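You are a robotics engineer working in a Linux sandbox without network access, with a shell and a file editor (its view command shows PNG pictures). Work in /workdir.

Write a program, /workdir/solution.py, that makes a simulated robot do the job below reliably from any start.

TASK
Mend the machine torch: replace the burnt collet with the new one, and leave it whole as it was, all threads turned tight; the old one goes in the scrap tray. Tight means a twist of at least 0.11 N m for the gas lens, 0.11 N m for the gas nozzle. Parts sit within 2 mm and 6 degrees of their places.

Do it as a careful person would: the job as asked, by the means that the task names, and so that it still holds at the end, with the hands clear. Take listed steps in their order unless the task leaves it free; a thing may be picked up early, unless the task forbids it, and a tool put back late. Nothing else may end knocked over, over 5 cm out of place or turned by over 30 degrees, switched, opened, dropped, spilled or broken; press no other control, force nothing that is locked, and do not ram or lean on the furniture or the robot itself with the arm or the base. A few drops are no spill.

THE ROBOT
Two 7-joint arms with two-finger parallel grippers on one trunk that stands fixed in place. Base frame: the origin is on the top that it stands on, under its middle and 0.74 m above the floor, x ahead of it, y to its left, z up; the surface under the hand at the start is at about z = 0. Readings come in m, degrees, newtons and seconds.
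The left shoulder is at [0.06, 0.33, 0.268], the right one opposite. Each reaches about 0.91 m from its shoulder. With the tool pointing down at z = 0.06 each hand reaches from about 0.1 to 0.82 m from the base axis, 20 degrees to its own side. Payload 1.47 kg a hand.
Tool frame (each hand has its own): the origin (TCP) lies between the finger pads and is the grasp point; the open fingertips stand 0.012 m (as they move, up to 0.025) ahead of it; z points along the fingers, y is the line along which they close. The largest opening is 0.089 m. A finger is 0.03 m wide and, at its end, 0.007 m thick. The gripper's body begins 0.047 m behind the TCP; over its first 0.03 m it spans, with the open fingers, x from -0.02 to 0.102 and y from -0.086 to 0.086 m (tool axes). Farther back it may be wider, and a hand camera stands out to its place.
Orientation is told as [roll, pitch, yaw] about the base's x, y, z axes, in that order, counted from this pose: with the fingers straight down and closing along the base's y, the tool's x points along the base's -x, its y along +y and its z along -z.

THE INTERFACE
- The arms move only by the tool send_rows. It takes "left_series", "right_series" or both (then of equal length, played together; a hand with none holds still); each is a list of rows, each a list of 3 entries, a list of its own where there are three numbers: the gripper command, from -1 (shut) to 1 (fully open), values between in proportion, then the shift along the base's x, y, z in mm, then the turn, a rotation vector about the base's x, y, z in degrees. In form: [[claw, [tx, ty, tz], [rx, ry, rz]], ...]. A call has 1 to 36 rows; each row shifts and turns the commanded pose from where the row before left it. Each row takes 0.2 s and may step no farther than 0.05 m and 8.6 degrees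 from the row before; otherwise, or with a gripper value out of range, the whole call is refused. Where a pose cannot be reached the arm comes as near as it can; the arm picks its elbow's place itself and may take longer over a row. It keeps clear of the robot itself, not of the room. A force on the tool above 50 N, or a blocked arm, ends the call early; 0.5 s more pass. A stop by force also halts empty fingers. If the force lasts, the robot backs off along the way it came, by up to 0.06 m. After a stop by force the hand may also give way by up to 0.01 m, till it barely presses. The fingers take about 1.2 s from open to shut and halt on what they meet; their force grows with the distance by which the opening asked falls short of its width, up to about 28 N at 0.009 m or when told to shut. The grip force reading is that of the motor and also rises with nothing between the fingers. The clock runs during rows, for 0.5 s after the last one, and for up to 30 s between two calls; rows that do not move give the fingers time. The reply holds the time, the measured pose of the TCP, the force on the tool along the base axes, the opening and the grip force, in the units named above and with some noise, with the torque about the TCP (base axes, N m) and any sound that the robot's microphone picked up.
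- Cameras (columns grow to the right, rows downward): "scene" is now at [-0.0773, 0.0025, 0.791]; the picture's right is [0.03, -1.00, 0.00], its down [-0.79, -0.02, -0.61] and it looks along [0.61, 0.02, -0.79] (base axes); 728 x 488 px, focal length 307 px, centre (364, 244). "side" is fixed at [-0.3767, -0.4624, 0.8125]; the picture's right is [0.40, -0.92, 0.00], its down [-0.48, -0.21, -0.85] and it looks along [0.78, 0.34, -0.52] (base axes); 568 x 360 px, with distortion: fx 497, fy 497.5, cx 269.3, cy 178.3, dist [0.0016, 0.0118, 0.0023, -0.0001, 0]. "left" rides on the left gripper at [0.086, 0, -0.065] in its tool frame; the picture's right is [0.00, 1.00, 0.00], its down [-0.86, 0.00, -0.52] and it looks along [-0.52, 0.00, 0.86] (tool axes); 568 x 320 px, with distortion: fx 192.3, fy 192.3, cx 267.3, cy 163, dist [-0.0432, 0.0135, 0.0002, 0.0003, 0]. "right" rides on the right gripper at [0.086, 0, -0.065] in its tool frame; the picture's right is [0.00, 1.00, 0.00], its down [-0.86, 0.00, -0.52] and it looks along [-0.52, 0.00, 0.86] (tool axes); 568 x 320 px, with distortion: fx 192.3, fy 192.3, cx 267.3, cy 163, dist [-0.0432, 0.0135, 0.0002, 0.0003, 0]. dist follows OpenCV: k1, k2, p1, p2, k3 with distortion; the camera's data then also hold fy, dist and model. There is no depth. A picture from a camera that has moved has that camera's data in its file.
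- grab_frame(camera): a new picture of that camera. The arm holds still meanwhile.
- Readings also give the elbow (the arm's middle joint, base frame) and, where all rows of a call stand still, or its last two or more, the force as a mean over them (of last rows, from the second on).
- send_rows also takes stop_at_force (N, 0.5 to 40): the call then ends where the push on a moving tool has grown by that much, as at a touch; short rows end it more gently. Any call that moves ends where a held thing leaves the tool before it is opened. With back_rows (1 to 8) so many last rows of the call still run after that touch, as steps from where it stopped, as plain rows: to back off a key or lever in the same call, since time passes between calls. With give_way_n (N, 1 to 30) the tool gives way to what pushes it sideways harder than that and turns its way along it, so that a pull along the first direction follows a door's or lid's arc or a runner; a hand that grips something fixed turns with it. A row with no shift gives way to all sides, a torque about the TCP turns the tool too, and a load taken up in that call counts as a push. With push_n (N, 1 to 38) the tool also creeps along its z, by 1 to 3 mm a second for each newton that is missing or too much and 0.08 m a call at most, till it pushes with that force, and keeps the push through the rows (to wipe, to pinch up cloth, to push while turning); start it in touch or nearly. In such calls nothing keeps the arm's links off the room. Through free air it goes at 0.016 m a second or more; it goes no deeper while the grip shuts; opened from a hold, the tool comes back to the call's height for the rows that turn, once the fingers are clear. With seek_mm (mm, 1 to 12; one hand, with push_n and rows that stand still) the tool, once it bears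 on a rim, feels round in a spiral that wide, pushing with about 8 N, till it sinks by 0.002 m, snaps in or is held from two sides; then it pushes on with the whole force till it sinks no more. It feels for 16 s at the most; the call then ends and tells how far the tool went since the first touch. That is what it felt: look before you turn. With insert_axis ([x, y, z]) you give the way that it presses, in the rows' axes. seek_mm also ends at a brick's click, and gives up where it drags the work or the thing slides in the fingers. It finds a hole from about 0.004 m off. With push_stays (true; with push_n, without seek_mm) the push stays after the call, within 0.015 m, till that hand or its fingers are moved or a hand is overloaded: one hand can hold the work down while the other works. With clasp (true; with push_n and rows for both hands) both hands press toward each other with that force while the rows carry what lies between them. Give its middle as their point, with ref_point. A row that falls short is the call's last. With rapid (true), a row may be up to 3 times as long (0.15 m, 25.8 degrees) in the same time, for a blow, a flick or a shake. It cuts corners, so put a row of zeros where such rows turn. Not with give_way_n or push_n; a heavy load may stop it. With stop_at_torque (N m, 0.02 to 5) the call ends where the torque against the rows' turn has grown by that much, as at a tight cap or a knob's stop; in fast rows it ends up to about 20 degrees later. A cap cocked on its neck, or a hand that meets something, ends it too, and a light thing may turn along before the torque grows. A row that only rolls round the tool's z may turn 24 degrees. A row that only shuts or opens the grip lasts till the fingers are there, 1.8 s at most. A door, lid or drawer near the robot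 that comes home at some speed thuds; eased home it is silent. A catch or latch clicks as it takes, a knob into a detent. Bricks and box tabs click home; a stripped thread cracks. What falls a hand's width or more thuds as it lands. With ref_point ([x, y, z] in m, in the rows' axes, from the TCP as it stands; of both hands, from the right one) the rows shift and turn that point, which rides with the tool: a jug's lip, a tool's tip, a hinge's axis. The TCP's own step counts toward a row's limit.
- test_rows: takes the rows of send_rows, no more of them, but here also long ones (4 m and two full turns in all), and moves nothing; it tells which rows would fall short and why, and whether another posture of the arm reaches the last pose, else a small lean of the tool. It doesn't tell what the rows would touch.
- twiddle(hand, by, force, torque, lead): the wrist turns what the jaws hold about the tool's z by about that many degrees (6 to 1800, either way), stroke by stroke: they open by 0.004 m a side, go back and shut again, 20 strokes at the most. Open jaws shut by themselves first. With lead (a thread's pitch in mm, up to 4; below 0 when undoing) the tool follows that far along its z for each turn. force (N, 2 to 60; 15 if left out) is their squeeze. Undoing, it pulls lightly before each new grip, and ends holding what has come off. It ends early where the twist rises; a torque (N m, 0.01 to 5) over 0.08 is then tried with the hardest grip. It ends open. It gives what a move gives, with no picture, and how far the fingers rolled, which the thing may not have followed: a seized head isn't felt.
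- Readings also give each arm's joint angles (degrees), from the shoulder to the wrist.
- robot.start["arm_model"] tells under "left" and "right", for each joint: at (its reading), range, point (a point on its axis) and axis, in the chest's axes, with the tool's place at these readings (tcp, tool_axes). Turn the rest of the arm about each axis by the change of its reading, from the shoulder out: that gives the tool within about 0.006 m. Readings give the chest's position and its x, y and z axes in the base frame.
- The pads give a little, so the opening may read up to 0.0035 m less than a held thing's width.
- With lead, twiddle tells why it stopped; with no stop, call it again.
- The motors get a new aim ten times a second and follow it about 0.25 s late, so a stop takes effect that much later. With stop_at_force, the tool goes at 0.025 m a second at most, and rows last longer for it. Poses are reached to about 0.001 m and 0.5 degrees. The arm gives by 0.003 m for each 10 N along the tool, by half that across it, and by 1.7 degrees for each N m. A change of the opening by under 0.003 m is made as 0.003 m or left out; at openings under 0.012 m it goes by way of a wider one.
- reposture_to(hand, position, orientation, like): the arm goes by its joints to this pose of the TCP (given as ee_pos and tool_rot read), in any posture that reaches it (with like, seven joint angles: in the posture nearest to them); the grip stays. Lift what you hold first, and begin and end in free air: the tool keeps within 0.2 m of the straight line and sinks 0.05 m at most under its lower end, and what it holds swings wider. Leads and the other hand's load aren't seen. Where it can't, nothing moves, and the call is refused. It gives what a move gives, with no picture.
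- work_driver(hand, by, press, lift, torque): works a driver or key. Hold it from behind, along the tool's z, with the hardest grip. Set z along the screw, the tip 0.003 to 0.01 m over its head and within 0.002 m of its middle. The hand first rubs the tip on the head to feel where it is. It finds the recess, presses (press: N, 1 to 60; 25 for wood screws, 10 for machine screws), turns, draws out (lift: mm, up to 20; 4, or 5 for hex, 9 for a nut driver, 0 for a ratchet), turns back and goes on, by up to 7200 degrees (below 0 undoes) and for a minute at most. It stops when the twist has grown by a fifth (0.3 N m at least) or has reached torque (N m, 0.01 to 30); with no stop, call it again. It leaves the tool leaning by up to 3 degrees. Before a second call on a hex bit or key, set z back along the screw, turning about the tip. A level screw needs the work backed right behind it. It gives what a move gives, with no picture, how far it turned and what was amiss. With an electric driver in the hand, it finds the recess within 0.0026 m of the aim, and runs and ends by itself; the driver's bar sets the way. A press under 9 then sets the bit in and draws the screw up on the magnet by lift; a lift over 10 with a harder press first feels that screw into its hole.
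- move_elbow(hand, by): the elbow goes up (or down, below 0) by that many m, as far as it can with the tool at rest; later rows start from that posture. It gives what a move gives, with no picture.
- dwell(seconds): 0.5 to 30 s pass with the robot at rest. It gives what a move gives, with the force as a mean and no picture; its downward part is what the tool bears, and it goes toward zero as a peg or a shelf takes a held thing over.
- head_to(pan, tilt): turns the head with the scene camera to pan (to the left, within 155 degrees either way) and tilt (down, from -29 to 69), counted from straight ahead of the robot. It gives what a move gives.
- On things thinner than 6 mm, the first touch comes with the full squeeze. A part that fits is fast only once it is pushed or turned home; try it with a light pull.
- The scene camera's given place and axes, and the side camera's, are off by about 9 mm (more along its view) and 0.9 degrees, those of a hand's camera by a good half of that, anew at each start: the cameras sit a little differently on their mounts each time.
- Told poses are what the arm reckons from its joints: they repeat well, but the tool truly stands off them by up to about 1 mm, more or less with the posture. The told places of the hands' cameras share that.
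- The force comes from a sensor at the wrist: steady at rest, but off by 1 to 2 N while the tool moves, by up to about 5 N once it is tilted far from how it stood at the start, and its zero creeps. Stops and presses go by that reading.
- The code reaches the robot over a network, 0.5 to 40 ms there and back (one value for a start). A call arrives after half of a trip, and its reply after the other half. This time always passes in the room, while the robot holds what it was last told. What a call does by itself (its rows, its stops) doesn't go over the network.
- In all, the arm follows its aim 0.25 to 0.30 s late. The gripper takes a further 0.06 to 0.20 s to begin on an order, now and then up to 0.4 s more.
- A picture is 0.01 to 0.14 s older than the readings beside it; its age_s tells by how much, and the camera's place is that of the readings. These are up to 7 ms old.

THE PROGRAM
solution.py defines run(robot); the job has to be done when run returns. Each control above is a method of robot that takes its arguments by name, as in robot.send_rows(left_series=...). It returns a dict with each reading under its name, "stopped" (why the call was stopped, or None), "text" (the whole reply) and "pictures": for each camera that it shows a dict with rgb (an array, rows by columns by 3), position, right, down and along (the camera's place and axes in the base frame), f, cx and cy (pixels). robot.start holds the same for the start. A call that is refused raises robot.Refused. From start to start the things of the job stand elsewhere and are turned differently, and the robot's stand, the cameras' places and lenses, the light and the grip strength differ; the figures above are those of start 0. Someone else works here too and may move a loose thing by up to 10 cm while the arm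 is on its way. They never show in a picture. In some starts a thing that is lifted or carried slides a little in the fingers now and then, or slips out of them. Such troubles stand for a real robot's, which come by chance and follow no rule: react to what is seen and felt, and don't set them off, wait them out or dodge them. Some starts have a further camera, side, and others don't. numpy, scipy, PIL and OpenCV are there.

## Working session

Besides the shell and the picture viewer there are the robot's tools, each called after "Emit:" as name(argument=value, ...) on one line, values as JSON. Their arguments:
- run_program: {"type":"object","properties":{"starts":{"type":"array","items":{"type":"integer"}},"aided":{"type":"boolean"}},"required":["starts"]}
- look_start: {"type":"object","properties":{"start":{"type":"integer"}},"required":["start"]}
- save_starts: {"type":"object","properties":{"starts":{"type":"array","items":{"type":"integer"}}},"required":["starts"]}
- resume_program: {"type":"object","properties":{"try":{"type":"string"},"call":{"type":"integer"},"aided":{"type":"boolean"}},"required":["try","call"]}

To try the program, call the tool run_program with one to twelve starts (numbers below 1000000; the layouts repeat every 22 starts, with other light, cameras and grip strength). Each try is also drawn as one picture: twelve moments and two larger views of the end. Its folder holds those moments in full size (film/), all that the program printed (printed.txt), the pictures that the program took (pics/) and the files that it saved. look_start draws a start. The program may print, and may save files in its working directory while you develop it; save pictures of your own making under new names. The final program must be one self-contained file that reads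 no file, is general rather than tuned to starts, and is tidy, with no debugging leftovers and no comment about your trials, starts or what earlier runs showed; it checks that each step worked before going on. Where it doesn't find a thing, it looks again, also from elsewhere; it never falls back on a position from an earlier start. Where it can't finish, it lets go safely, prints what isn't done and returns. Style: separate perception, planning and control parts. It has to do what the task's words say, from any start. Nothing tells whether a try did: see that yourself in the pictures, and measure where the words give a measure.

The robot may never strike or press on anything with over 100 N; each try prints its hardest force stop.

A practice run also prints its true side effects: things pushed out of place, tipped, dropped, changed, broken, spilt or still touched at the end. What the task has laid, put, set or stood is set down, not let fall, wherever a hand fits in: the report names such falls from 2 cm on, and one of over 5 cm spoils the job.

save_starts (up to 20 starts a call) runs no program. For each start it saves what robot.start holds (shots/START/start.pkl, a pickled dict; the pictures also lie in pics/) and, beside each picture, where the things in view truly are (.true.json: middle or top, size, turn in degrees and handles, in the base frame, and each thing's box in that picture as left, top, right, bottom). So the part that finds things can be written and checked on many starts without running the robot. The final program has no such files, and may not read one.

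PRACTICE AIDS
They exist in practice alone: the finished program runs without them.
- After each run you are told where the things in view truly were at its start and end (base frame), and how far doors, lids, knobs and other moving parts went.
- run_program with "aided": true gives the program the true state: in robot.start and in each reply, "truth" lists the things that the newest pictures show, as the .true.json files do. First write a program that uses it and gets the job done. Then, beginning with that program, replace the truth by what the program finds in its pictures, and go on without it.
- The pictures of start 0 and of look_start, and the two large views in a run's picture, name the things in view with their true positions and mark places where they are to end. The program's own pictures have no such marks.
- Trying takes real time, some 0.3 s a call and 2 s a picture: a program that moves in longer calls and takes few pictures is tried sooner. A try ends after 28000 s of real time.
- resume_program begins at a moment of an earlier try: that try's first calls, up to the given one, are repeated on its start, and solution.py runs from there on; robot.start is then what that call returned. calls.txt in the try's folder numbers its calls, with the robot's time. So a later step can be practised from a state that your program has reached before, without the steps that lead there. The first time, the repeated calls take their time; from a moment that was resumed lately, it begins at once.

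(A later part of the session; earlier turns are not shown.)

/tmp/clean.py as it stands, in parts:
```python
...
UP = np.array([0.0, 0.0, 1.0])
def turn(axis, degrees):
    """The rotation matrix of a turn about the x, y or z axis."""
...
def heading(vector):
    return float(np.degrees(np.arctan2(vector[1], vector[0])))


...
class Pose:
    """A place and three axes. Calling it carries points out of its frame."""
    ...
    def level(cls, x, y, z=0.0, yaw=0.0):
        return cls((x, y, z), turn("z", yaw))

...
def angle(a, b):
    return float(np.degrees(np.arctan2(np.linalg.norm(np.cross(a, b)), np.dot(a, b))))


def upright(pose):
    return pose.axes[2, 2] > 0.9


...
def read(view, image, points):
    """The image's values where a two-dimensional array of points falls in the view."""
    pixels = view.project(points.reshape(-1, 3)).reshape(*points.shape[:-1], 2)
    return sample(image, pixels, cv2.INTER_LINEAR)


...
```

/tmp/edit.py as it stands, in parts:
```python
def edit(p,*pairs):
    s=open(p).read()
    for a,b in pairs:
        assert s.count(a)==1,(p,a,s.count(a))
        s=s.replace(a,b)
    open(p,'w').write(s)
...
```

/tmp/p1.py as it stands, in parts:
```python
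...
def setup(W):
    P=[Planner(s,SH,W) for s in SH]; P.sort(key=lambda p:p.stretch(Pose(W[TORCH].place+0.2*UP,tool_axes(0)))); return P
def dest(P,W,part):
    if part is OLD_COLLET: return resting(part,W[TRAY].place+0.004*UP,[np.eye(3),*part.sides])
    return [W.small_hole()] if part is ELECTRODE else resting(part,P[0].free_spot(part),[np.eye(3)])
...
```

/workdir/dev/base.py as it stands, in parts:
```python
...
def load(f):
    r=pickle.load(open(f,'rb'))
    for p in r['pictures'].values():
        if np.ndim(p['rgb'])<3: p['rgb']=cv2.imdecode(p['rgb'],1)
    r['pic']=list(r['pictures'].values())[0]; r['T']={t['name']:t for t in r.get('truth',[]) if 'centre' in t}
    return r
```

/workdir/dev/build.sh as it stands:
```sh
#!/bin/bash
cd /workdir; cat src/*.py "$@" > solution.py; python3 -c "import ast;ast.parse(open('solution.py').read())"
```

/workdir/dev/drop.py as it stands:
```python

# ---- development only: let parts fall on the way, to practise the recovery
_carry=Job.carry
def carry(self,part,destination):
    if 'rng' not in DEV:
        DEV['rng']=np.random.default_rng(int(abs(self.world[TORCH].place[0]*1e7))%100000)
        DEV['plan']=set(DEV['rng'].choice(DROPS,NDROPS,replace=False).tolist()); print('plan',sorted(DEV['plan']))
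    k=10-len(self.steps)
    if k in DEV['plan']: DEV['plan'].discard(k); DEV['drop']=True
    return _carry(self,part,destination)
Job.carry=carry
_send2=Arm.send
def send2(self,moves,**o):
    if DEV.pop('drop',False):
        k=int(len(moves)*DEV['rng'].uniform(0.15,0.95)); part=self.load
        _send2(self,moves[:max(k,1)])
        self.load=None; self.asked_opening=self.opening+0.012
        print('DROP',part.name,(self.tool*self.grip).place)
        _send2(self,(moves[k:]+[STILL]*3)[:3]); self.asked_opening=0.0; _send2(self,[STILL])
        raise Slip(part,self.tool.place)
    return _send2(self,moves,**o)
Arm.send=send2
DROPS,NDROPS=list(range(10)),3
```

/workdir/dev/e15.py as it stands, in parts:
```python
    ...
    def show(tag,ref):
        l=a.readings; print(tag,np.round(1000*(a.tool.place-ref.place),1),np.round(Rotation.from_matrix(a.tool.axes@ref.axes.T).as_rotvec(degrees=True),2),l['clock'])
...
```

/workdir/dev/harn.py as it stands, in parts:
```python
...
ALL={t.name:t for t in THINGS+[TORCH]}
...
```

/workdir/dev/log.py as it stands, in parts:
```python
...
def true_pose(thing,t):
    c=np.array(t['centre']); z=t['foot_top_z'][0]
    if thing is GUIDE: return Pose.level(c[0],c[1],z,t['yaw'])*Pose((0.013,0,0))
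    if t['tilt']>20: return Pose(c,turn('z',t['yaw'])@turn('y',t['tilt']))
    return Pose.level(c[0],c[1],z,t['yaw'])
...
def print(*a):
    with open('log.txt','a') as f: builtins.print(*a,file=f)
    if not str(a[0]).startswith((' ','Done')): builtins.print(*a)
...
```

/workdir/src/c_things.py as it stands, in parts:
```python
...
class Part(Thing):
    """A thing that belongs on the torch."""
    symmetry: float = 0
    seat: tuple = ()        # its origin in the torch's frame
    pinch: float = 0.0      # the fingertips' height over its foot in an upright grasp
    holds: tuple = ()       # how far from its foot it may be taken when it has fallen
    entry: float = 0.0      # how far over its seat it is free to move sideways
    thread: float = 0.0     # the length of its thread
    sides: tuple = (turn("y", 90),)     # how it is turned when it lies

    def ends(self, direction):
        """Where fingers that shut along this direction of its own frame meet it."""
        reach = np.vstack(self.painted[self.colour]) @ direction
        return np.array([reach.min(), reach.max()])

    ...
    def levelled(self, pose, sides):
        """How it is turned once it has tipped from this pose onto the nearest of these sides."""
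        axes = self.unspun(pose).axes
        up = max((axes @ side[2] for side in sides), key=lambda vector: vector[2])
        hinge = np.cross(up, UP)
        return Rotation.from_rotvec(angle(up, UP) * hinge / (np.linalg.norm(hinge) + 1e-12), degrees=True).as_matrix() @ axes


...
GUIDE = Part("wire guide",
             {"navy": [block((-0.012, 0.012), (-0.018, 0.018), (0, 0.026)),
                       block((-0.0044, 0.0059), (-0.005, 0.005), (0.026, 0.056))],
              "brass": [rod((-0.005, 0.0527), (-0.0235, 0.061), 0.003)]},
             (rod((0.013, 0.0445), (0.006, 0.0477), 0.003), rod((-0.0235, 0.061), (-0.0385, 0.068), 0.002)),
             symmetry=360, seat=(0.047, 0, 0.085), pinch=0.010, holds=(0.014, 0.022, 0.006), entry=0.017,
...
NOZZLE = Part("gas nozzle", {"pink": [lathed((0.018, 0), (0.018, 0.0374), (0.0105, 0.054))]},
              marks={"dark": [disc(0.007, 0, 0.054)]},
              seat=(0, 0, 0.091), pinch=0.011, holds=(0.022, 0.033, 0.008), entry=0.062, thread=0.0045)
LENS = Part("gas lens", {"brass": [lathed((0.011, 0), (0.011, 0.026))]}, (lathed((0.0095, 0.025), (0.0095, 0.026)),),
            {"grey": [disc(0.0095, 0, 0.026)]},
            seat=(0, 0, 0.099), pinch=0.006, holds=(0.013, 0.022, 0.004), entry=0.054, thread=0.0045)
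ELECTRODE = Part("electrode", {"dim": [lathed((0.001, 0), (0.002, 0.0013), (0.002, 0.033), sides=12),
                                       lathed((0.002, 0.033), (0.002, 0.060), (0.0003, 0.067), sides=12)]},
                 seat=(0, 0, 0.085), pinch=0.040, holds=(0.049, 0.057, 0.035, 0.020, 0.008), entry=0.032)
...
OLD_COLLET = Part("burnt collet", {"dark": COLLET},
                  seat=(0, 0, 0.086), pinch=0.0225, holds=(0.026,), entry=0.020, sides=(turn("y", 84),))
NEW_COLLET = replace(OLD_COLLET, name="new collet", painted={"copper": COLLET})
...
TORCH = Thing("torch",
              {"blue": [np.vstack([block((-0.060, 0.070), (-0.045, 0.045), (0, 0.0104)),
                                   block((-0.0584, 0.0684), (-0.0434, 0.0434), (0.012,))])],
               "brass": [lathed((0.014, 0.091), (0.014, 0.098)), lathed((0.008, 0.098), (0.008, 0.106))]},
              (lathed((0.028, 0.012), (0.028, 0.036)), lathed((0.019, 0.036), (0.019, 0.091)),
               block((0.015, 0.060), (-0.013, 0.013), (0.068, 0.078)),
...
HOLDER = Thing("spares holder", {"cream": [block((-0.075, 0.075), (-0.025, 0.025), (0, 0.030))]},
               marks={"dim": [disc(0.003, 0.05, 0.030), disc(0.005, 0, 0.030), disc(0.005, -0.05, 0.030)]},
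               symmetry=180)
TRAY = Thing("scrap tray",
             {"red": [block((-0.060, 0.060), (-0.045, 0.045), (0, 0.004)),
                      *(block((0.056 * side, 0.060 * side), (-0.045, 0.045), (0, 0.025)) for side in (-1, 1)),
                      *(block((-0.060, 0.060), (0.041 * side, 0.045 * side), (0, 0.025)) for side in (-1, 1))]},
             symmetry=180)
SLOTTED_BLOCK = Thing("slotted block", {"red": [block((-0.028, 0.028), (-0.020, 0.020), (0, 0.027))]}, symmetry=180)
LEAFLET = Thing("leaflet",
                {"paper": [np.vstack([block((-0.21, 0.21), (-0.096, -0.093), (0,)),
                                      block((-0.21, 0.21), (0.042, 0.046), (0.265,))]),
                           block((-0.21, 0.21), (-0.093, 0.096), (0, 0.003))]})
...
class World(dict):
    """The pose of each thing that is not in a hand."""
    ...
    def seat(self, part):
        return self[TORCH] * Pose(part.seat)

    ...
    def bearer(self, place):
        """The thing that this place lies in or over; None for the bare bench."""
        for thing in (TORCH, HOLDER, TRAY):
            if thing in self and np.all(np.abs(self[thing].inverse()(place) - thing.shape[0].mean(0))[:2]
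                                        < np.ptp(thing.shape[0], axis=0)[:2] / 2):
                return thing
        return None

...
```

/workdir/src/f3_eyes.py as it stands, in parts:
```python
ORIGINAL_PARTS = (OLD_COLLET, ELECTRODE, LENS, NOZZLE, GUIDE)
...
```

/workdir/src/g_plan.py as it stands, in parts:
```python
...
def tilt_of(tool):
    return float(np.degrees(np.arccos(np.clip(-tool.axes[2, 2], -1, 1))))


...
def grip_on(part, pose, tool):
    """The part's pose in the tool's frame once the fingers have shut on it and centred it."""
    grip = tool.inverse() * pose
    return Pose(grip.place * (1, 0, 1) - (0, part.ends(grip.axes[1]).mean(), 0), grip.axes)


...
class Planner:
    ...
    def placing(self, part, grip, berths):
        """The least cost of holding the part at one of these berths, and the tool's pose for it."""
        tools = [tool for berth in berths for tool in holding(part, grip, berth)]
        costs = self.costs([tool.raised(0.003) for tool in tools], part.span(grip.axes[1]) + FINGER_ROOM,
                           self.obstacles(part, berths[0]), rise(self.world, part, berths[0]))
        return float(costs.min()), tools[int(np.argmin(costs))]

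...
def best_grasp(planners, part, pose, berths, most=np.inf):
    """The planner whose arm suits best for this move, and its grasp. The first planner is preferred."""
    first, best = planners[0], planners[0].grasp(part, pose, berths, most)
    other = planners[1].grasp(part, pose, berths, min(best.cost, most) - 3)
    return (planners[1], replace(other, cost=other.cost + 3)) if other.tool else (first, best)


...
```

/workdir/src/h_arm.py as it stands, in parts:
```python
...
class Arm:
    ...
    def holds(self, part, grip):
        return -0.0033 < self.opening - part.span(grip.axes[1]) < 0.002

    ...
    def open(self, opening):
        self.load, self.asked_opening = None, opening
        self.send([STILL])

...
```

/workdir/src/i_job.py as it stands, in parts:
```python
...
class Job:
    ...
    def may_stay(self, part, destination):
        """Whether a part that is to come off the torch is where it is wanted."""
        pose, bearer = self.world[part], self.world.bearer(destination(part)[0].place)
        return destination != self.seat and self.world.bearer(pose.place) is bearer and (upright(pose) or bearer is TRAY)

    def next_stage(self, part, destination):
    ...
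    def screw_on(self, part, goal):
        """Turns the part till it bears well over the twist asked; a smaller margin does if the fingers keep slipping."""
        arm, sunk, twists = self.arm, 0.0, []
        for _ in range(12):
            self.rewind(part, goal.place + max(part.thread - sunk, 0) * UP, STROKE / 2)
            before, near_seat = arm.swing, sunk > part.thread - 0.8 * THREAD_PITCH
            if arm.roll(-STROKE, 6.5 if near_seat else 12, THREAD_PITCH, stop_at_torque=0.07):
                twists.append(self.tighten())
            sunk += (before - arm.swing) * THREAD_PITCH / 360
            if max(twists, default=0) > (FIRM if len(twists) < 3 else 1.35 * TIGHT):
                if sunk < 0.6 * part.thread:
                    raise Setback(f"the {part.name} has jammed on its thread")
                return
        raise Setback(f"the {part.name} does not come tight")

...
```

View /tmp/m.png

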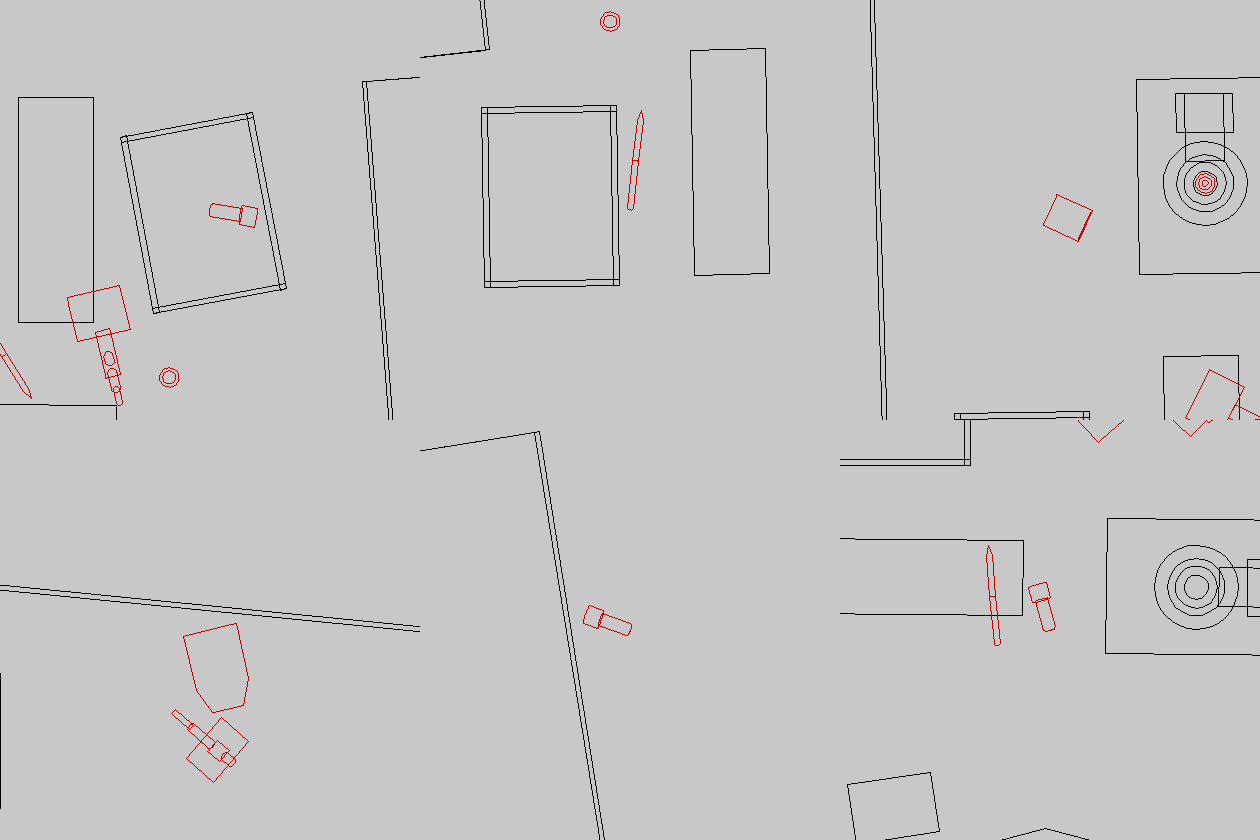

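```bash
cd /workdir && python3 - <<'E'
exec(open('/workdir/dev/edit.py').read())
edit('src/c_things.py',
('''    entry: float = 0.0 ''','''    taper: float = 0.0      # how much narrower than its widest it may be there
    entry: float = 0.0 '''),
('pinch=0.0225, holds=(0.026,), entry=0.020, sides=(turn("y", 84),))','pinch=0.0225, holds=(0.026, 0.005), taper=0.0042, entry=0.020,\n                  sides=(turn("y", 84),))'),
('''        hinge = np.cross(up, UP)
        return Rotation.from_rotvec(angle(up, UP) * hinge / (np.linalg.norm(hinge) + 1e-12), degrees=True).as_matrix() @ axes
''','''        hinge = np.cross(up, UP) / (np.hypot(*up[:2]) + 1e-12)
        return Rotation.from_rotvec(angle(up, UP) * hinge, degrees=True).as_matrix() @ axes
'''))
edit('src/h_arm.py',('return -0.0033 < self.opening','return -0.0033 - part.taper < self.opening'))
edit('src/i_job.py',('''        return destination != self.seat and self.world.bearer(pose.place) is bearer and (upright(pose) or bearer is TRAY)
''','''        there = self.world.bearer(pose.place) is bearer and (upright(pose) or bearer is TRAY)
        return there and destination != self.seat
'''),
('''"""Turns the part till it bears well over the twist asked; a smaller margin does if the fingers keep slipping."""''',
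'''"""Turns the part till it bears well over the twist asked; a smaller margin does if the fingers slip."""'''))
E
OMP_NUM_THREADS=1 timeout 570 python3 /tmp/p1.py | grep -E "NONE|collet.*lean [6-9]"
cat > /tmp/p3.py <<'E'
# normal flow on all layouts: every step must be direct and cheap
lib=1
exec(open('/tmp/p1.py').read())
def world_of(d):
    r=pickle.load(open(d+'/v008.pkl','rb')); return World({ALL[n]:Pose(*p) for n,p in r['world'].items()})
def layout_world(n):
    T={}
    for f in glob.glob(f'/workdir/shots/{n}/pics/*.true.json'):
        j=json.load(open(f)); j=j if isinstance(j,list) else j.get('things',j)
        T.update({t['name']:t for t in j if 'centre' in t})
    g,i=np.array(T['wire guide']['centre']),np.array(T['insulator ring']['centre'] if 'insulator ring' in T else T['gas nozzle']['centre'])
    W=World({TORCH:Pose.level(i[0],i[1],0,heading(g-i))})
    for p in ORIGINAL_PARTS: W[p]=W.seat(p)
    for t in (HOLDER,TRAY,SLOTTED_BLOCK,LEAFLET,NEW_COLLET):
        if t.name in T: W[t]=true_pose(t,T[t.name])
    return W
def flow(n):
    W=layout_world(n); P=setup(W); txt=f'{n} {P[0].side[0]} missing {[t.name for t in (HOLDER,TRAY,SLOTTED_BLOCK,LEAFLET,NEW_COLLET) if t not in W]}'
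    for k,part in enumerate([GUIDE,NOZZLE,LENS,ELECTRODE,OLD_COLLET,NEW_COLLET,ELECTRODE,LENS,NOZZLE,GUIDE]):
        if part not in W or (part is ELECTRODE and HOLDER not in W) or (part is OLD_COLLET and TRAY not in W): continue
        b=dest(P,W,part) if k<5 else [W.seat(part)]
        pl,g=best_grasp(P,part,W[part],b)
        if g.tool is None: txt+=' NONE'; W[part]=b[0]; continue
        grip=grip_on(part,W[part],g.tool); c,goal=pl.placing(part,grip,b); W[part]=goal*grip
        txt+=f" {g.cost:.0f}{'*' if pl is not P[0] else ''}"+(f'/{tilt_of(g.tool):.0f}' if tilt_of(g.tool)>1 else '')
    return txt
if __name__=='__main__' and 'lib3' not in globals():
  with Pool(2) as p:
    for t in p.imap(flow,range(40)): print(t,flush=True)
E
OMP_NUM_THREADS=1 timeout 570 python3 /tmp/p3.py
```

```text
520/51 burnt collet [ 0.3428 -0.0179  0.0042] lean 84 in None | r dest cost 14 tilt 0>0 open 33 tips 3.9 0.2s
521/49 burnt collet [ 0.7893 -0.0338  0.0082] lean 84 in scrap tray NONE 8.7s
524/44 burnt collet [0.3827 0.1029 0.0082] lean 84 in scrap tray | r dest cost 11 tilt 0>0 open 33 tips 7.9 0.3s
525/44 burnt collet [ 0.2893 -0.0089  0.0042] lean 84 in None | r dest cost 17 tilt 0>0 open 33 tips 3.9 0.2s
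533/37 burnt collet [ 0.2375 -0.061   0.0162] lean 84 in torch | r dest cost 35 tilt 20>20 open 33 tips 14.4 0.6s
522/63 new collet [0.793  0.1697 0.0042] lean 84 in None NONE 4.7s
523/46 new collet [0.4191 0.1019 0.0042] lean 84 in None | l stop cost 9 tilt 0>0 open 33 tips 3.9 | l dest cost 32 tilt 45>39 open 33 tips 2.6 4.1s
526/51 new collet [0.558  0.1059 0.0042] lean 84 in None | r stop cost 12 tilt 0>0 open 33 tips 3.9 | r dest cost 33 tilt 45>39 open 33 tips 2.6 4.8s
528/51 new collet [ 0.5112 -0.0799  0.0032] lean 61 in None | r stop cost 14 tilt 20>3 open 33 tips 11.9 | r dest cost 32 tilt 45>39 open 33 tips 2.6 4.6s
530/58 new collet [ 0.1971 -0.0031  0.0042] lean 84 in None NONE 5.5s
0 r missing [] 0 0 1 0 1 1 0 1 0 0
1 r missing [] 0 0 1 0 0 1 0 1 0 0
2 r missing [] 0 0 1 0 1 1 0 1 0 0
3 r missing ['leaflet'] 1/10 0 1 0 0 0 0 1 0 1/10
4 r missing ['leaflet'] 0 0 1 0 0 0 0 1 0 0
5 r missing [] 0 0 1 0 0 1 0 1 0 0
6 r missing ['leaflet'] 1/10 0 2 0 0 1/10 0 2 0 1/10
7 r missing ['leaflet'] 0 0 1 0 0 0 0 1 0 0
8 r missing ['leaflet'] 1/10 1 0 0 0 1 0 0 0 1/10
9 r missing [] 0 0 0 0 0 1 0 0 0 0
10 r missing ['leaflet'] 1 0 0 0 0 2 0 0 0 1
11 r missing [] 0 0 1 0 1 3/10 0 1 0 0
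12 r missing ['leaflet'] 0 0 0 0 0 1 0 0 0 0
13 r missing ['leaflet'] 0 0 0 0 0 0 0 0 0 0
14 r missing ['slotted block'] 0 1 0 0 1 1 0 0 1 0
15 l missing ['spares holder', 'scrap tray', 'slotted block', 'leaflet'] 0 0 0 1 1 0 0
16 r missing ['leaflet'] 1/10 0 1 0 0 5*/10 1 1 0 1/10
17 l missing [] 0 0 0 0 0 1 0 0 0 0
18 r missing ['leaflet'] 0 0 0 0 0 0 0 0 0 0
19 r missing [] 0 0 1 0 0 2 0 1 0 0
20 r missing ['leaflet'] 1/10 0 1 0 0 2 0 0 0 1/10
21 r missing [] 0 0 0 0 0 0 0 0 0 0
22 r missing [] 0 0 1 0 1 1 0 1 0 0
23 r missing ['leaflet'] 0 0 0 0 0 1 0 0 0 0
24 r missing ['slotted block'] 0 0 1 0 1 1 0 1 0 0
25 r missing ['leaflet'] 1/10 0 1 0 0 0 0 1 0 1/10
26 r missing ['leaflet'] 0 0 1 0 0 0 0 1 0 0
27 r missing ['slotted block'] 0 0 1 0 0 1 0 1 0 0
28 r missing ['leaflet'] 1/10 0 2 0 0 1/10 0 2 0 1/10
29 r missing ['leaflet'] 0 0 1 0 0 0 0 1 0 0
30 r missing ['leaflet'] 1/10 1 0 0 0 1 0 0 0 1/10
31 r missing [] 0 0 0 0 0 1 0 0 0 0
32 r missing ['leaflet'] 1 0 0 0 0 2 0 0 0 1
33 r missing [] 0 0 1 0 1 3/10 0 1 0 0
34 r missing ['leaflet'] 0 0 0 0 0 1 0 0 0 0
35 r missing [] 0 0 2 0 1 0 0 2 0 0
36 r missing ['slotted block'] 0 1 0 0 1 1 0 0 1 0
37 l missing ['spares holder', 'scrap tray', 'slotted block'] 0 0 0 1 1 0 0
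38 r missing [] 1/10 0 1 0 1 6*/10 1 1 0 1/10
39 l missing [] 0 0 0 0 0 1 0 0 0 0
```

```bash
cd /workdir && cp -r src dev/src_v4 && dev/build.sh dev/log.py dev/drop.py
```

```text
(no output)
```

Emit:
run_program(starts=[500,503,505,506], aided=true)

```text
start 500: the program ran to its end; ended at 305 s after 131 calls; force stops 0; side effects: none; picture: runs/026_start500/film.png
truly, at the start (base frame, m): insulator ring middle [0.65, -0.025, 0.088], turned 0.0 degrees; new collet middle [0.78, 0.123, 0.016], turned 26.0 degrees; wire guide middle [0.684, -0.025, 0.12], turned 0.0 degrees; gas nozzle middle [0.65, -0.025, 0.118], turned 0.0 degrees; scrap top [0.459, 0.073, 0.004], turned 171.0 degrees; slotted block middle [0.45, -0.175, 0.014], turned 9.0 degrees; scrap tray middle [0.459, 0.073, 0.013], turned 171.0 degrees; spares holder middle [0.46, -0.02, 0.015], turned 0.0 degrees
truly, at the end (base frame, m): new collet middle [0.78, 0.123, 0.016], turned 26.0 degrees; wire guide middle [0.638, -0.151, 0.035], turned 30.0 degrees; gas lens middle [0.532, 0.072, 0.013], turned -162.0 degrees; gas nozzle middle [0.55, -0.144, 0.027], turned 3.0 degrees; scrap top [0.457, 0.074, 0.004], turned 171.0 degrees
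plan [2, 4, 9]
DROP gas lens [0.5709 0.0752 0.1722]
Trying again, since the gas lens has left the fingers.
Stopped, since no hand can take the gas lens where it has to go.
Not done: unscrew the gas lens.
Not done: pull the electrode out.
Not done: put the burnt collet in the scrap tray.
Not done: fit the new collet.
Not done: fit the electrode.
Not done: screw the gas lens on.
Not done: screw the gas nozzle on.
Not done: fit the wire guide.

start 503: the program ran to its end; ended at 897 s after 438 calls; force stops 0; side effects: none; picture: runs/026_start503/film.png
truly, at the start (base frame, m): insulator ring middle [0.225, -0.1, 0.088], turned -90.0 degrees; new collet middle [0.351, 0.199, 0.016], turned -153.0 degrees; pointed tungsten electrode middle [0.225, -0.1, 0.118], turned -90.0 degrees; wire guide middle [0.225, -0.134, 0.12], turned -90.0 degrees; gas nozzle middle [0.225, -0.1, 0.118], turned -90.0 degrees; scrap top [0.35, 0.11, 0.004], turned -90.0 degrees; leaflet middle [0.538, -0.045, 0.133], turned -96.0 degrees; scrap tray middle [0.35, 0.11, 0.013], turned -90.0 degrees; spares holder middle [0.23, 0.09, 0.015], turned -90.0 degrees
truly, at the end (base frame, m): insulator ring middle [0.225, -0.1, 0.088], turned -90.0 degrees; new collet middle [0.225, -0.1, 0.102], turned 173.0 degrees; wire guide middle [0.225, -0.134, 0.12], turned -90.0 degrees; gas nozzle middle [0.225, -0.1, 0.118], turned -77.0 degrees; burnt collet middle [0.35, 0.109, 0.02], turned -144.0 degrees; scrap top [0.35, 0.11, 0.004], turned -90.0 degrees
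plan [1, 2, 9]
DROP gas nozzle [ 0.3143 -0.1876  0.1733]
Trying again, since the gas nozzle has left the fingers.
DROP gas lens [ 0.2921 -0.0454  0.1741]
Trying again, since the gas lens has left the fingers.
DROP wire guide [ 0.2348 -0.1452  0.1533]
Trying again, since the wire guide has left the fingers.

start 505: the program ran to its end; ended at 626 s after 483 calls; force stops 0; side effects: none; picture: runs/026_start505/film.png
truly, at the start (base frame, m): insulator ring middle [0.6, -0.025, 0.088], turned 0.0 degrees; new collet middle [0.472, -0.122, 0.016], turned -47.0 degrees; wire guide middle [0.634, -0.025, 0.12], turned 0.0 degrees; gas nozzle middle [0.6, -0.025, 0.118], turned 0.0 degrees; scrap top [0.39, 0.1, 0.004], turned 0.0 degrees; slotted block middle [0.4, -0.175, 0.014], turned 9.0 degrees; spares holder middle [0.41, -0.02, 0.015], turned 0.0 degrees; scrap tray middle [0.39, 0.1, 0.013], turned 0.0 degrees; leaflet middle [0.625, 0.282, 0.133], turned -7.0 degrees
truly, at the end (base frame, m): insulator ring middle [0.6, -0.025, 0.088], turned 0.0 degrees; new collet middle [0.472, -0.122, 0.016], turned -47.0 degrees; wire guide middle [0.588, -0.152, 0.035], turned 30.0 degrees; gas lens middle [0.68, -0.145, 0.013], turned -10.0 degrees; gas nozzle middle [0.54, 0.096, 0.027], turned 35.0 degrees; scrap top [0.39, 0.1, 0.004], turned 0.0 degrees
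plan [5, 6, 9]
Trying again, since the electrode has not gone home.
Trying again, since the electrode has not gone home.
Trying again, since the electrode has not gone home.
Trying again, since the electrode has not gone home.
Trying again, since the electrode has not gone home.
Trying again, since the electrode has not gone home.
Trying again, since the electrode has not gone home.
Trying again, since the electrode has not gone home.
Trying again, since the electrode has not gone home.
Trying again, since the electrode has not gone home.
Trying again, since the electrode has not gone home.
Trying again, since the electrode has not gone home.
Stopped, since the electrode could not be moved.
While withdrawing: the electrode has not gone home.
Not done: pull the electrode out.
Not done: put the burnt collet in the scrap tray.
Not done: fit the new collet.
Not done: fit the electrode.
Not done: screw the gas lens on.
Not done: screw the gas nozzle on.
Not done: fit the wire guide.

start 506: the program ran to its end; ended at 856 s after 358 calls; force stops 0; side effects: none; picture: runs/026_start506/film.png
truly, at the start (base frame, m): insulator ring middle [0.6, -0.075, 0.088], turned 0.0 degrees; new collet middle [0.429, -0.155, 0.016], turned -41.0 degrees; wire guide middle [0.634, -0.075, 0.12], turned 0.0 degrees; gas nozzle middle [0.6, -0.075, 0.118], turned 0.0 degrees; scrap top [0.39, 0.05, 0.004], turned 0.0 degrees; slotted block middle [0.4, -0.225, 0.014], turned 9.0 degrees; scrap tray middle [0.39, 0.05, 0.013], turned 0.0 degrees; leaflet middle [0.598, 0.224, 0.133], turned 1.0 degrees; spares holder middle [0.41, -0.07, 0.015], turned 0.0 degrees
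truly, at the end (base frame, m): insulator ring middle [0.6, -0.075, 0.088], turned 0.0 degrees; new collet middle [0.429, -0.155, 0.016], turned -41.0 degrees; wire guide middle [0.589, -0.202, 0.035], turned 30.0 degrees; gas lens middle [0.57, -0.113, 0.025], turned 77.0 degrees; gas nozzle middle [0.579, 0.045, 0.027], turned 20.0 degrees; scrap top [0.39, 0.05, 0.004], turned 0.0 degrees
plan [2, 4, 7]
DROP gas lens [ 0.5687 -0.1132  0.1759]
Trying again, since the gas lens has left the fingers.
Stopped, since the gas lens is nowhere to be seen.
Not done: unscrew the gas lens.
Not done: pull the electrode out.
Not done: put the burnt collet in the scrap tray.
Not done: fit the new collet.
Not done: fit the electrode.
Not done: screw the gas lens on.
Not done: screw the gas nozzle on.
Not done: fit the wire guide.
```

```bash
cd /workdir && cat > dev/show.sh <<'E'
#!/bin/bash
# show.sh run from-pattern n
grep -A${3:-60} -m1 -E "$2" /workdir/runs/$1/log.txt | sed -E 's/ j \[[^]]*\]//; s/\(right hand\): the force on the tool changed by as much as was asked.*/TOUCH/; s/\(left hand\): the force on the tool changed by as much as was asked.*/TOUCH/; s#/follow/send2?##; s#/send2##' | cut -c1-${4:-190}
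E
chmod +x dev/show.sh; dev/show.sh 026_start505 "Done: unscrew the gas lens" 70
```

```text
Done: unscrew the gas lens.
      r approach/open 1 t 243.1 p [0.6797, -0.1449, 0.0626] e [-0.4  0.1  0.1] r [0.0, 0.0, -164.8] F [0.4, -0.2, 0.3] Tz 0.0 w 0.0245 
      r go 11 t 245.8 p [0.5996, -0.0251, 0.1879] e [-0.6  0.1 -0.6] r [0.3, 0.1, -150.0] F [0.4, -0.4, 0.4] Tz 0.0 w 0.0245 
   v017 right approach
   * refine True torch at [ 0.6009 -0.0249  0.    ] yaw 0.0 lean 0.0 ERR [0.9 0.1] cpu 0.1
      r go 2 t 246.9 p [0.6009, -0.0246, 0.1841] e [-0.   0.3 -0.4] r [0.3, 0.0, -150.1] F [0.3, -0.6, 0.5] Tz -0.01 w 0.0245 
      r feel 9 t 249.3 p [0.601, -0.0247, 0.1489] e [ 0.1  0.2 -0.6] r [0.3, 0.0, -150.0] F [0.3, 0.0, 0.3] Tz 0.0 w 0.0245 
      r pick/shut_on 1 t 250.6 p [0.601, -0.0247, 0.1488] e [ 0.1  0.2 -0.7] r [0.2, 0.0, -150.0] F [0.4, 0.0, 0.4] Tz 0.0 w 0.0041 
      r feel 9 t 253.0 p [0.6006, -0.0248, 0.1878] e [-0.3  0.1 -0.1] r [0.2, 0.0, -150.0] F [0.4, -0.3, 0.0] Tz 0.0 w 0.0041 
      r go 2 t 253.9 p [0.6008, -0.0246, 0.206] e [-0.1  0.3  0.1] r [0.0, -0.1, -150.0] F [0.4, 0.1, -0.1] Tz -0.01 w 0.0041 
      r go 11 t 256.7 p [0.4597, -0.0209, 0.1457] e [-0.5 -0.3 -0.2] r [-0.1, -0.1, -135.1] F [0.3, -0.1, 0.0] Tz 0.0 w 0.0041 
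   v018 right carry
   * check_grip None electrode at [ 0.46   -0.0205  0.0818] yaw 14.9 lean 0.1 ERR [1.1 0.5 0.3] tyaw 15.0 ttilt 0 cpu 0.1
   * refine True spares holder at [ 0.4103 -0.0203  0.    ] yaw 0.0 lean 0.0 ERR [ 0.3 -0.3  0. ] tyaw 0.0 ttilt 0 cpu 0.3
      r go 3 t 258.3 p [0.46, -0.0205, 0.1056] e [ 0.2  0.2 -0.3] r [-0.1, -0.1, -135.1] F [0.5, 0.0, 0.3] Tz 0.0 w 0.0041 
   v019 right insert
   * check_grip None electrode at [ 0.4603 -0.0201  0.0417] yaw 14.9 lean 0.1 ERR [1.4 0.9 0.2] tyaw 15.0 ttilt 0 cpu 0.0
   * refine True spares holder at [ 0.4101 -0.0205  0.    ] yaw 0.1 lean 0.0 ERR [ 0.1 -0.5  0. ] tyaw 0.0 ttilt 0 cpu 0.3
      r go 2 t 259.6 p [0.4599, -0.0207, 0.11] e [0.2 0.1 0.1] r [-0.1, -0.1, -135.1] F [0.5, -0.1, 0.0] Tz 0.0 w 0.0041 
      r feel 14 t 261.3 p [0.4594, -0.0203, 0.0944] e [-0.3  0.5 -0. ] r [0.0, -0.1, -135.1] F [0.3, -0.5, 1.2] Tz 0.01 w 0.0041 stopped in row 6 TOUCH
      r go 2 t 262.3 p [0.4592, -0.0208, 0.1023] e [-0.5  0.  -0.1] r [-0.1, -0.1, -135.1] F [0.3, -0.2, -0.2] Tz 0.01 w 0.0041 
      r go 2 t 263.2 p [0.4592, -0.0207, 0.1063] e [-0.5  0.1 -0.1] r [-0.1, -0.1, -135.1] F [0.3, -0.2, 0.0] Tz 0.0 w 0.0041 
   v020 right insert
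   * check_grip None electrode at [ 0.4595 -0.0203  0.0419] yaw 14.9 lean 0.1 ERR [1.6 1.7 0.4] tyaw 15.0 ttilt 2 cpu 0.0
   * refine True spares holder at [ 0.4102 -0.0205  0.    ] yaw 0.1 lean 0.0 ERR [ 0.2 -0.5  0. ] tyaw 0.0 ttilt 0 cpu 0.3
      r go 2 t 264.5 p [0.4602, -0.0209, 0.1101] e [ 0.4 -0.1 -0.3] r [-0.1, -0.1, -135.1] F [0.4, -0.3, -0.1] Tz 0.0 w 0.0041 
      r feel 14 t 266.2 p [0.4604, -0.021, 0.0943] e [ 0.6 -0.2 -0. ] r [-0.1, -0.1, -135.1] F [0.5, -0.1, 1.0] Tz 0.0 w 0.0041 stopped in row 6 TOUCH
      r go 2 t 267.2 p [0.4597, -0.0209, 0.1025] e [-0.1 -0.1  0.2] r [-0.1, -0.1, -135.1] F [0.5, -0.4, -0.3] Tz 0.0 w 0.0041 
      r go 2 t 268.1 p [0.4596, -0.0213, 0.1067] e [-0.2 -0.5  0.4] r [-0.1, -0.1, -135.1] F [0.4, -0.4, -0.1] Tz 0.0 w 0.0041 
   v021 right insert
   * check_grip None electrode at [ 0.4599 -0.0209  0.0424] yaw 14.9 lean 0.1 ERR [ 2.   1.1 -0.1] tyaw 15.0 ttilt 3 cpu 0.0
   * refine True spares holder at [ 0.4102 -0.0206  0.    ] yaw 0.1 lean 0.0 ERR [ 0.2 -0.6  0. ] tyaw 0.0 ttilt 0 cpu 0.3
      r go 2 t 269.4 p [0.4595, -0.0212, 0.1102] e [-0.3 -0.3 -0.1] r [-0.1, -0.1, -135.1] F [0.5, -0.3, -0.1] Tz 0.0 w 0.0041 
      r feel 14 t 271.1 p [0.4597, -0.0206, 0.0942] e [-0.1  0.3 -0. ] r [0.0, -0.1, -135.1] F [0.9, -0.2, 0.6] Tz 0.01 w 0.0041 stopped in row 6 TOUCH
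      r go 2 t 272.1 p [0.459, -0.0211, 0.1021] e [-0.8 -0.2 -0.1] r [-0.1, -0.1, -135.1] F [0.3, -0.1, -0.3] Tz 0.0 w 0.0041 
      r go 2 t 273.0 p [0.4595, -0.021, 0.1059] e [-0.3 -0.1 -0.3] r [-0.1, -0.2, -135.1] F [0.5, -0.2, -0.1] Tz 0.0 w 0.0041 
   v022 right insert
   * check_grip None electrode at [ 0.4597 -0.0207  0.0417] yaw 14.9 lean 0.2 ERR [1.9 1.4 0.2] tyaw 15.0 ttilt 5 cpu 0.0
   * refine True spares holder at [ 0.4103 -0.0205  0.    ] yaw 0.1 lean 0.0 ERR [ 0.3 -0.5  0. ] tyaw 0.0 ttilt 0 cpu 0.3
      r go 2 t 274.3 p [0.4599, -0.0209, 0.1101] e [ 0.1  0.  -0.1] r [-0.1, -0.1, -135.1] F [0.3, -0.3, -0.3] Tz 0.0 w 0.0041 
      r feel 14 t 276.1 p [0.4599, -0.0207, 0.094] e [ 0.1  0.2 -0. ] r [0.0, -0.2, -135.1] F [0.5, -0.3, 0.7] Tz 0.0 w 0.0041 stopped in row 6 TOUCH
      r go 2 t 277.0 p [0.4593, -0.0209, 0.1017] e [-0.5  0.  -0.3] r [-0.1, -0.1, -135.1] F [0.2, -0.2, 0.0] Tz 0.0 w 0.0041 
      r go 2 t 278.0 p [0.4593, -0.0209, 0.1058] e [-0.5  0.  -0.2] r [-0.1, -0.1, -135.1] F [0.4, -0.1, 0.0] Tz 0.0 w 0.0041 
   v023 right insert
   * check_grip None electrode at [ 0.4596 -0.0205  0.0418] yaw 14.9 lean 0.1 ERR [1.7 1.5 0.3] tyaw 15.0 ttilt 6 cpu 0.0
   * refine True spares holder at [ 0.4104 -0.0206  0.    ] yaw 0.1 lean 0.0 ERR [ 0.4 -0.6  0. ] tyaw 0.0 ttilt 0 cpu 0.3
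      r go 2 t 279.3 p [0.4602, -0.0209, 0.1098] e [ 0.3  0.  -0.2] r [-0.1, -0.1, -135.1] F [0.2, -0.2, -0.2] Tz 0.0 w 0.0041 
      r feel 14 t 281.0 p [0.4602, -0.0212, 0.0939] e [ 0.3 -0.3 -0. ] r [0.0, -0.1, -135.1] F [0.4, -0.2, 0.8] Tz 0.01 w 0.0041 stopped in row 6 TOUCH
      r go 2 t 282.0 p [0.46, -0.0209, 0.102] e [0.1 0.  0.1] r [0.0, -0.1, -134.9] F [0.2, -0.1, 0.2] Tz 0.0 w 0.0041 
Trying again, since the electrode has not gone home.
      r go 7 t 283.9 p [0.4594, -0.0206, 0.1461] e [-0.5  0.3  0.2] r [0.0, -0.1, -135.0] F [0.3, 0.1, -0.1] Tz 0.01 w 0.0041 
   v024 right carry
   * check_grip None electrode at [ 0.4598 -0.0203  0.0822] yaw 15.0 lean 0.1 ERR [1.8 1.8 0.7] tyaw 15.0 ttilt 8 cpu 0.0
   * refine True spares holder at [ 0.4102 -0.0203  0.    ] yaw 0.1 lean 0.0 ERR [ 0.2 -0.3  0. ] tyaw 0.0 ttilt 0 cpu 0.3
      r go 3 t 285.5 p [0.4598, -0.0207, 0.1058] e [-0.  -0.1 -0.1] r [-0.1, -0.1, -135.0] F [0.4, -0.1, 0.2] Tz 0.01 w 0.0041 
   v025 right insert
   * check_grip None electrode at [ 0.4601 -0.0203  0.0419] yaw 15.0 lean 0.1 ERR [2.2 1.7 0.4] tyaw 15.0 ttilt 8 cpu 0.0
   * refine True spares holder at [ 0.4104 -0.0205  0.    ] yaw 0.1 lean 0.0 ERR [ 0.4 -0.5  0. ] tyaw 0.0 ttilt 0 cpu 0.3
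      r go 2 t 286.8 p [0.4601, -0.0207, 0.1099] e [ 0.2  0.1 -0. ] r [0.0, -0.1, -135.0] F [0.3, 0.0, -0.1] Tz 0.01 w 0.0041 
      r feel 14 t 288.6 p [0.4601, -0.0204, 0.0937] e [ 0.2  0.4 -0. ] r [0.0, -0.1, -134.9] F [0.2, 0.4, 0.7] Tz 0.01 w 0.0041 stopped in row 6 TOUCH
      r go 2 t 289.5 p [0.4597, -0.0211, 0.1016] e [-0.2 -0.3 -0.1] r [0.0, -0.1, -135.0] F [0.3, -0.2, 0.1] Tz 0.0 w 0.0041 
      r go 2 t 290.5 p [0.4598, -0.021, 0.1058] e [-0.1 -0.2  0.1] r [0.0, -0.1, -135.0] F [0.4, -0.3, -0.1] Tz 0.01 w 0.0041 
   v026 right insert
   * check_grip None electrode at [ 0.4602 -0.0207  0.0421] yaw 15.0 lean 0.1 ERR [2.2 2.4 0.6] tyaw 15.0 ttilt 9 cpu 0.0
   * refine True spares holder at [ 0.4104 -0.0203  0.    ] yaw 0.1 lean 0.0 ERR [ 0.4 -0.3  0. ] tyaw 0.0 ttilt 0 cpu 0.3
      r go 2 t 291.8 p [0.4595, -0.0211, 0.1097] e [-0.5 -0.4 -0. ] r [0.0, -0.1, -135.0] F [0.3, -0.1, -0.1] Tz 0.0 w 0.0041 
      r feel 14 t 293.5 p [0.4599, -0.0206, 0.0935] e [-0.1  0.1 -0. ] r [0.0, -0.1, -134.9] F [0.5, 0.2, 1.0] Tz 0.01 w 0.0041 stopped in row 6 TOUCH
      r go 2 t 294.4 p [0.4597, -0.0207, 0.1014] e [-0.3  0.  -0.1] r [-0.1, -0.1, -135.0] F [0.1, 0.0, -0.1] Tz 0.01 w 0.0041 
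      r go 2 t 295.4 p [0.4598, -0.0206, 0.1056] e [-0.2  0.1  0.1] r [0.0, -0.1, -135.0] F [0.0, -0.1, 0.0] Tz 0.0 w 0.0041 
   v027 right insert
   * check_grip None electrode at [ 0.4602 -0.0203  0.0421] yaw 15.0 lean 0.1 ERR [2.2 1.8 0.6] tyaw 15.0 ttilt 10 cpu 0.0
```

```bash
cd /workdir && dev/show.sh 026_start500 "DROP" 30; dev/show.sh 026_start506 "DROP" 40
```

```text
DROP gas lens [0.5709 0.0752 0.1722]
      r go 3 t 238.8 p [0.5707, 0.0754, 0.1582] e [0.1 0.1 0.7] r [0.0, -0.2, -164.8] F [0.5, -0.1, 0.7] Tz 0.0 w 0.0344 heard: thud
      r go 1 t 240.2 p [0.5705, 0.0753, 0.1577] e [-0.1  0.   0.2] r [0.0, -0.2, -164.8] F [0.3, -0.3, 0.3] Tz 0.0 w 0.0 
Trying again, since the gas lens has left the fingers.
      r free_hand/open 1 t 241.4 p [0.5703, 0.0754, 0.1576] e [-0.3  0.1  0.1] r [0.0, -0.2, -164.8] F [0.1, -0.3, 0.4] Tz 0.0 w 0.012 
      r go 3 t 242.5 p [0.5707, 0.0752, 0.2082] e [ 0.1 -0.1  0.7] r [0.0, -0.2, -164.8] F [0.0, -0.4, 0.4] Tz 0.01 w 0.012 
      r go 14 t 245.9 p [0.6203, -0.0009, 0.23] e [-0.4 -0.3 -0. ] r [-0.2, -0.1, 123.4] F [0.2, -0.2, 0.3] Tz 0.0 w 0.012 
   v015 right look_at
      r go 17 t 250.0 p [0.5835, 0.085, 0.2298] e [ 0.5 -0.2 -0.2] r [-0.1, 0.0, -141.5] F [0.5, -0.3, 0.3] Tz 0.0 w 0.012 
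   v016 right look_at
      r go 17 t 254.0 p [0.508, 0.1414, 0.2298] e [ 0.1  0.  -0.2] r [0.2, -0.1, -46.4] F [0.5, -0.8, 0.1] Tz 0.0 w 0.012 
   v017 right look_at
      r go 29 t 260.6 p [0.5434, 0.0556, 0.1261] e [ 0.2 -0.3  0.5] r [0.0, 0.2, 125.2] F [0.4, -0.1, 0.5] Tz 0.0 w 0.012 
   v018 right look_at
      r go 17 t 264.6 p [0.5465, 0.0835, 0.1255] e [-0.1 -0.2 -0.1] r [0.1, -0.2, -139.5] F [0.3, -0.4, 0.3] Tz 0.0 w 0.012 
   v019 right look_at
      r go 17 t 268.6 p [0.5183, 0.0844, 0.1257] e [-0.3 -0.4  0.1] r [0.1, 0.0, -44.6] F [0.5, -0.3, 0.2] Tz 0.0 w 0.012 
   v020 right look_at
   * find_part True gas lens at [0.532  0.0717 0.0262] yaw -128.5 lean 179.4 ERR [-0.1 -0.2  0.2] tyaw -162.0 ttilt 180 cpu 17.1
Stopped, since no hand can take the gas lens where it has to go.
      r go 3 t 299.1 p [0.5184, 0.0843, 0.176] e [-0.2 -0.5  0.4] r [0.1, 0.0, -44.6] F [0.3, -0.2, 0.2] Tz 0.0 w 0.012 
      r go 26 t 304.9 p [0.1991, -0.6291, 0.4185] e [-0.4  0.   0.4] r [0.1, 0.1, -154.8] F [0.6, 0.0, 0.3] Tz 0.01 w 0.012 
Not done: unscrew the gas lens.
Not done: pull the electrode out.
Not done: put the burnt collet in the scrap tray.
Not done: fit the new collet.
Not done: fit the electrode.
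Not done: screw the gas lens on.
Not done: screw the gas nozzle on.
Not done: fit the wire guide.
DROP gas lens [ 0.5687 -0.1132  0.1759]
      r go 3 t 234.7 p [0.5495, -0.1362, 0.2055] e [-0.4 -0.2 -0. ] r [0.2, 0.2, -104.9] F [-0.1, -0.1, 0.2] Tz 0.01 w 0.0345 heard: thud
      r go 1 t 236.0 p [0.5496, -0.1361, 0.2056] e [-0.3 -0.1  0.1] r [0.2, 0.1, -104.9] F [0.0, 0.1, 0.3] Tz 0.01 w 0.0 
Trying again, since the gas lens has left the fingers.
      r free_hand/open 1 t 237.2 p [0.5497, -0.1361, 0.2056] e [-0.2 -0.1  0.1] r [0.2, 0.2, -104.9] F [0.1, -0.2, 0.4] Tz 0.01 w 0.012 
      r go 3 t 238.3 p [0.5497, -0.1358, 0.2556] e [-0.2  0.2  0.1] r [0.2, 0.2, -104.9] F [0.0, -0.3, 0.2] Tz -0.01 w 0.012 
      r go 24 t 243.7 p [0.5751, -0.2236, 0.2303] e [-0.5 -0.3  0.3] r [0.1, -0.2, 107.0] F [0.0, -0.3, 0.4] Tz -0.01 w 0.012 
   v015 right look_at
      r go 17 t 247.6 p [0.6343, -0.1029, 0.2301] e [ 0.1 -0.3  0.1] r [0.1, -0.1, -158.2] F [-0.3, 0.0, 0.0] Tz 0.0 w 0.012 
   v016 right look_at
      r go 17 t 251.6 p [0.5089, -0.0551, 0.2299] e [ 0.1 -0.4 -0.1] r [0.0, -0.1, -63.1] F [0.0, -0.2, 0.2] Tz 0.01 w 0.012 
   v017 right look_at
      r go 29 t 258.1 p [0.6063, -0.094, 0.2223] e [-0.5 -0.2  0.3] r [0.1, 0.0, 110.6] F [0.0, -0.4, 0.2] Tz -0.01 w 0.012 
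   v018 right look_at
      r go 17 t 262.0 p [0.6176, -0.0684, 0.2219] e [ 0.1 -0.5 -0.1] r [0.1, 0.1, -154.5] F [-0.1, -0.5, 0.4] Tz 0.01 w 0.012 
   v019 right look_at
      r go 17 t 266.0 p [0.5904, -0.0597, 0.2216] e [-0.3 -0.1 -0.4] r [0.2, -0.1, -59.4] F [0.1, -0.2, 0.3] Tz 0.0 w 0.012 
   v020 right look_at
   * find_part False gas lens cpu 0.1
      r go 31 t 272.9 p [0.575, -0.1334, 0.1265] e [-0.   0.1  0.3] r [0.1, -0.1, 108.3] F [-0.2, 0.0, 0.1] Tz 0.0 w 0.012 
   v021 right look_at
      r go 18 t 277.0 p [0.6197, -0.0942, 0.1861] e [-0.1 -0.2 -0.1] r [0.1, 0.2, -156.6] F [-0.5, -0.1, 0.4] Tz 0.0 w 0.012 
   v022 right look_at
      r go 17 t 281.0 p [0.5519, -0.0829, 0.1559] e [-0.  -0.2 -0.3] r [0.0, 0.1, -61.4] F [-0.3, -0.2, 0.2] Tz 0.0 w 0.012 
   v023 right look_at
   * find_part False gas lens cpu 0.0
      r go 30 t 287.6 p [0.5546, -0.1546, 0.1123] e [-0.4 -0.3  0.3] r [0.3, 0.0, 107.4] F [-0.3, -0.3, -0.2] Tz 0.0 w 0.012 
   v024 right look_at
      r go 17 t 291.6 p [0.5673, -0.1295, 0.1125] e [-0.  -0.4  0.5] r [0.1, 0.2, -157.9] F [-0.3, -0.5, 0.1] Tz 0.0 w 0.012 
   v025 right look_at
      r go 17 t 295.6 p [0.5409, -0.1196, 0.1123] e [-0.2 -0.5  0.3] r [0.0, 0.2, -62.7] F [-0.1, -0.2, 0.1] Tz 0.01 w 0.012 
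   v026 right look_at
   * find_part False gas lens cpu 0.0
      r go 30 t 302.2 p [0.7225, -0.2279, 0.2303] e [-0.2 -0.3  0.3] r [-0.1, 0.1, 102.2] F [-0.1, -0.3, 0.3] Tz 0.01 w 0.012 
   v027 right look_at
      r go 17 t 306.2 p [0.7014, -0.1417, 0.2301] e [ 0.  -0.2  0.1] r [-0.1, 0.1, -163.0] F [-0.1, -0.3, 0.3] Tz 0.01 w 0.012 
   v028 right look_at
      r go 17 t 310.1 p [0.6722, -0.0577, 0.2302] e [-0.5 -0.2  0.2] r [0.0, 0.3, -67.9] F [-0.3, -0.4, 0.3] Tz 0.0 w 0.012 
   v029 right look_at
      r go 29 t 316.6 p [0.7229, -0.1551, 0.1124] e [-0.5 -0.4  0.4] r [0.0, 0.1, 102.2] F [-0.3, -0.4, 0.2] Tz 0.0 w 0.012 
   v030 right look_at
```

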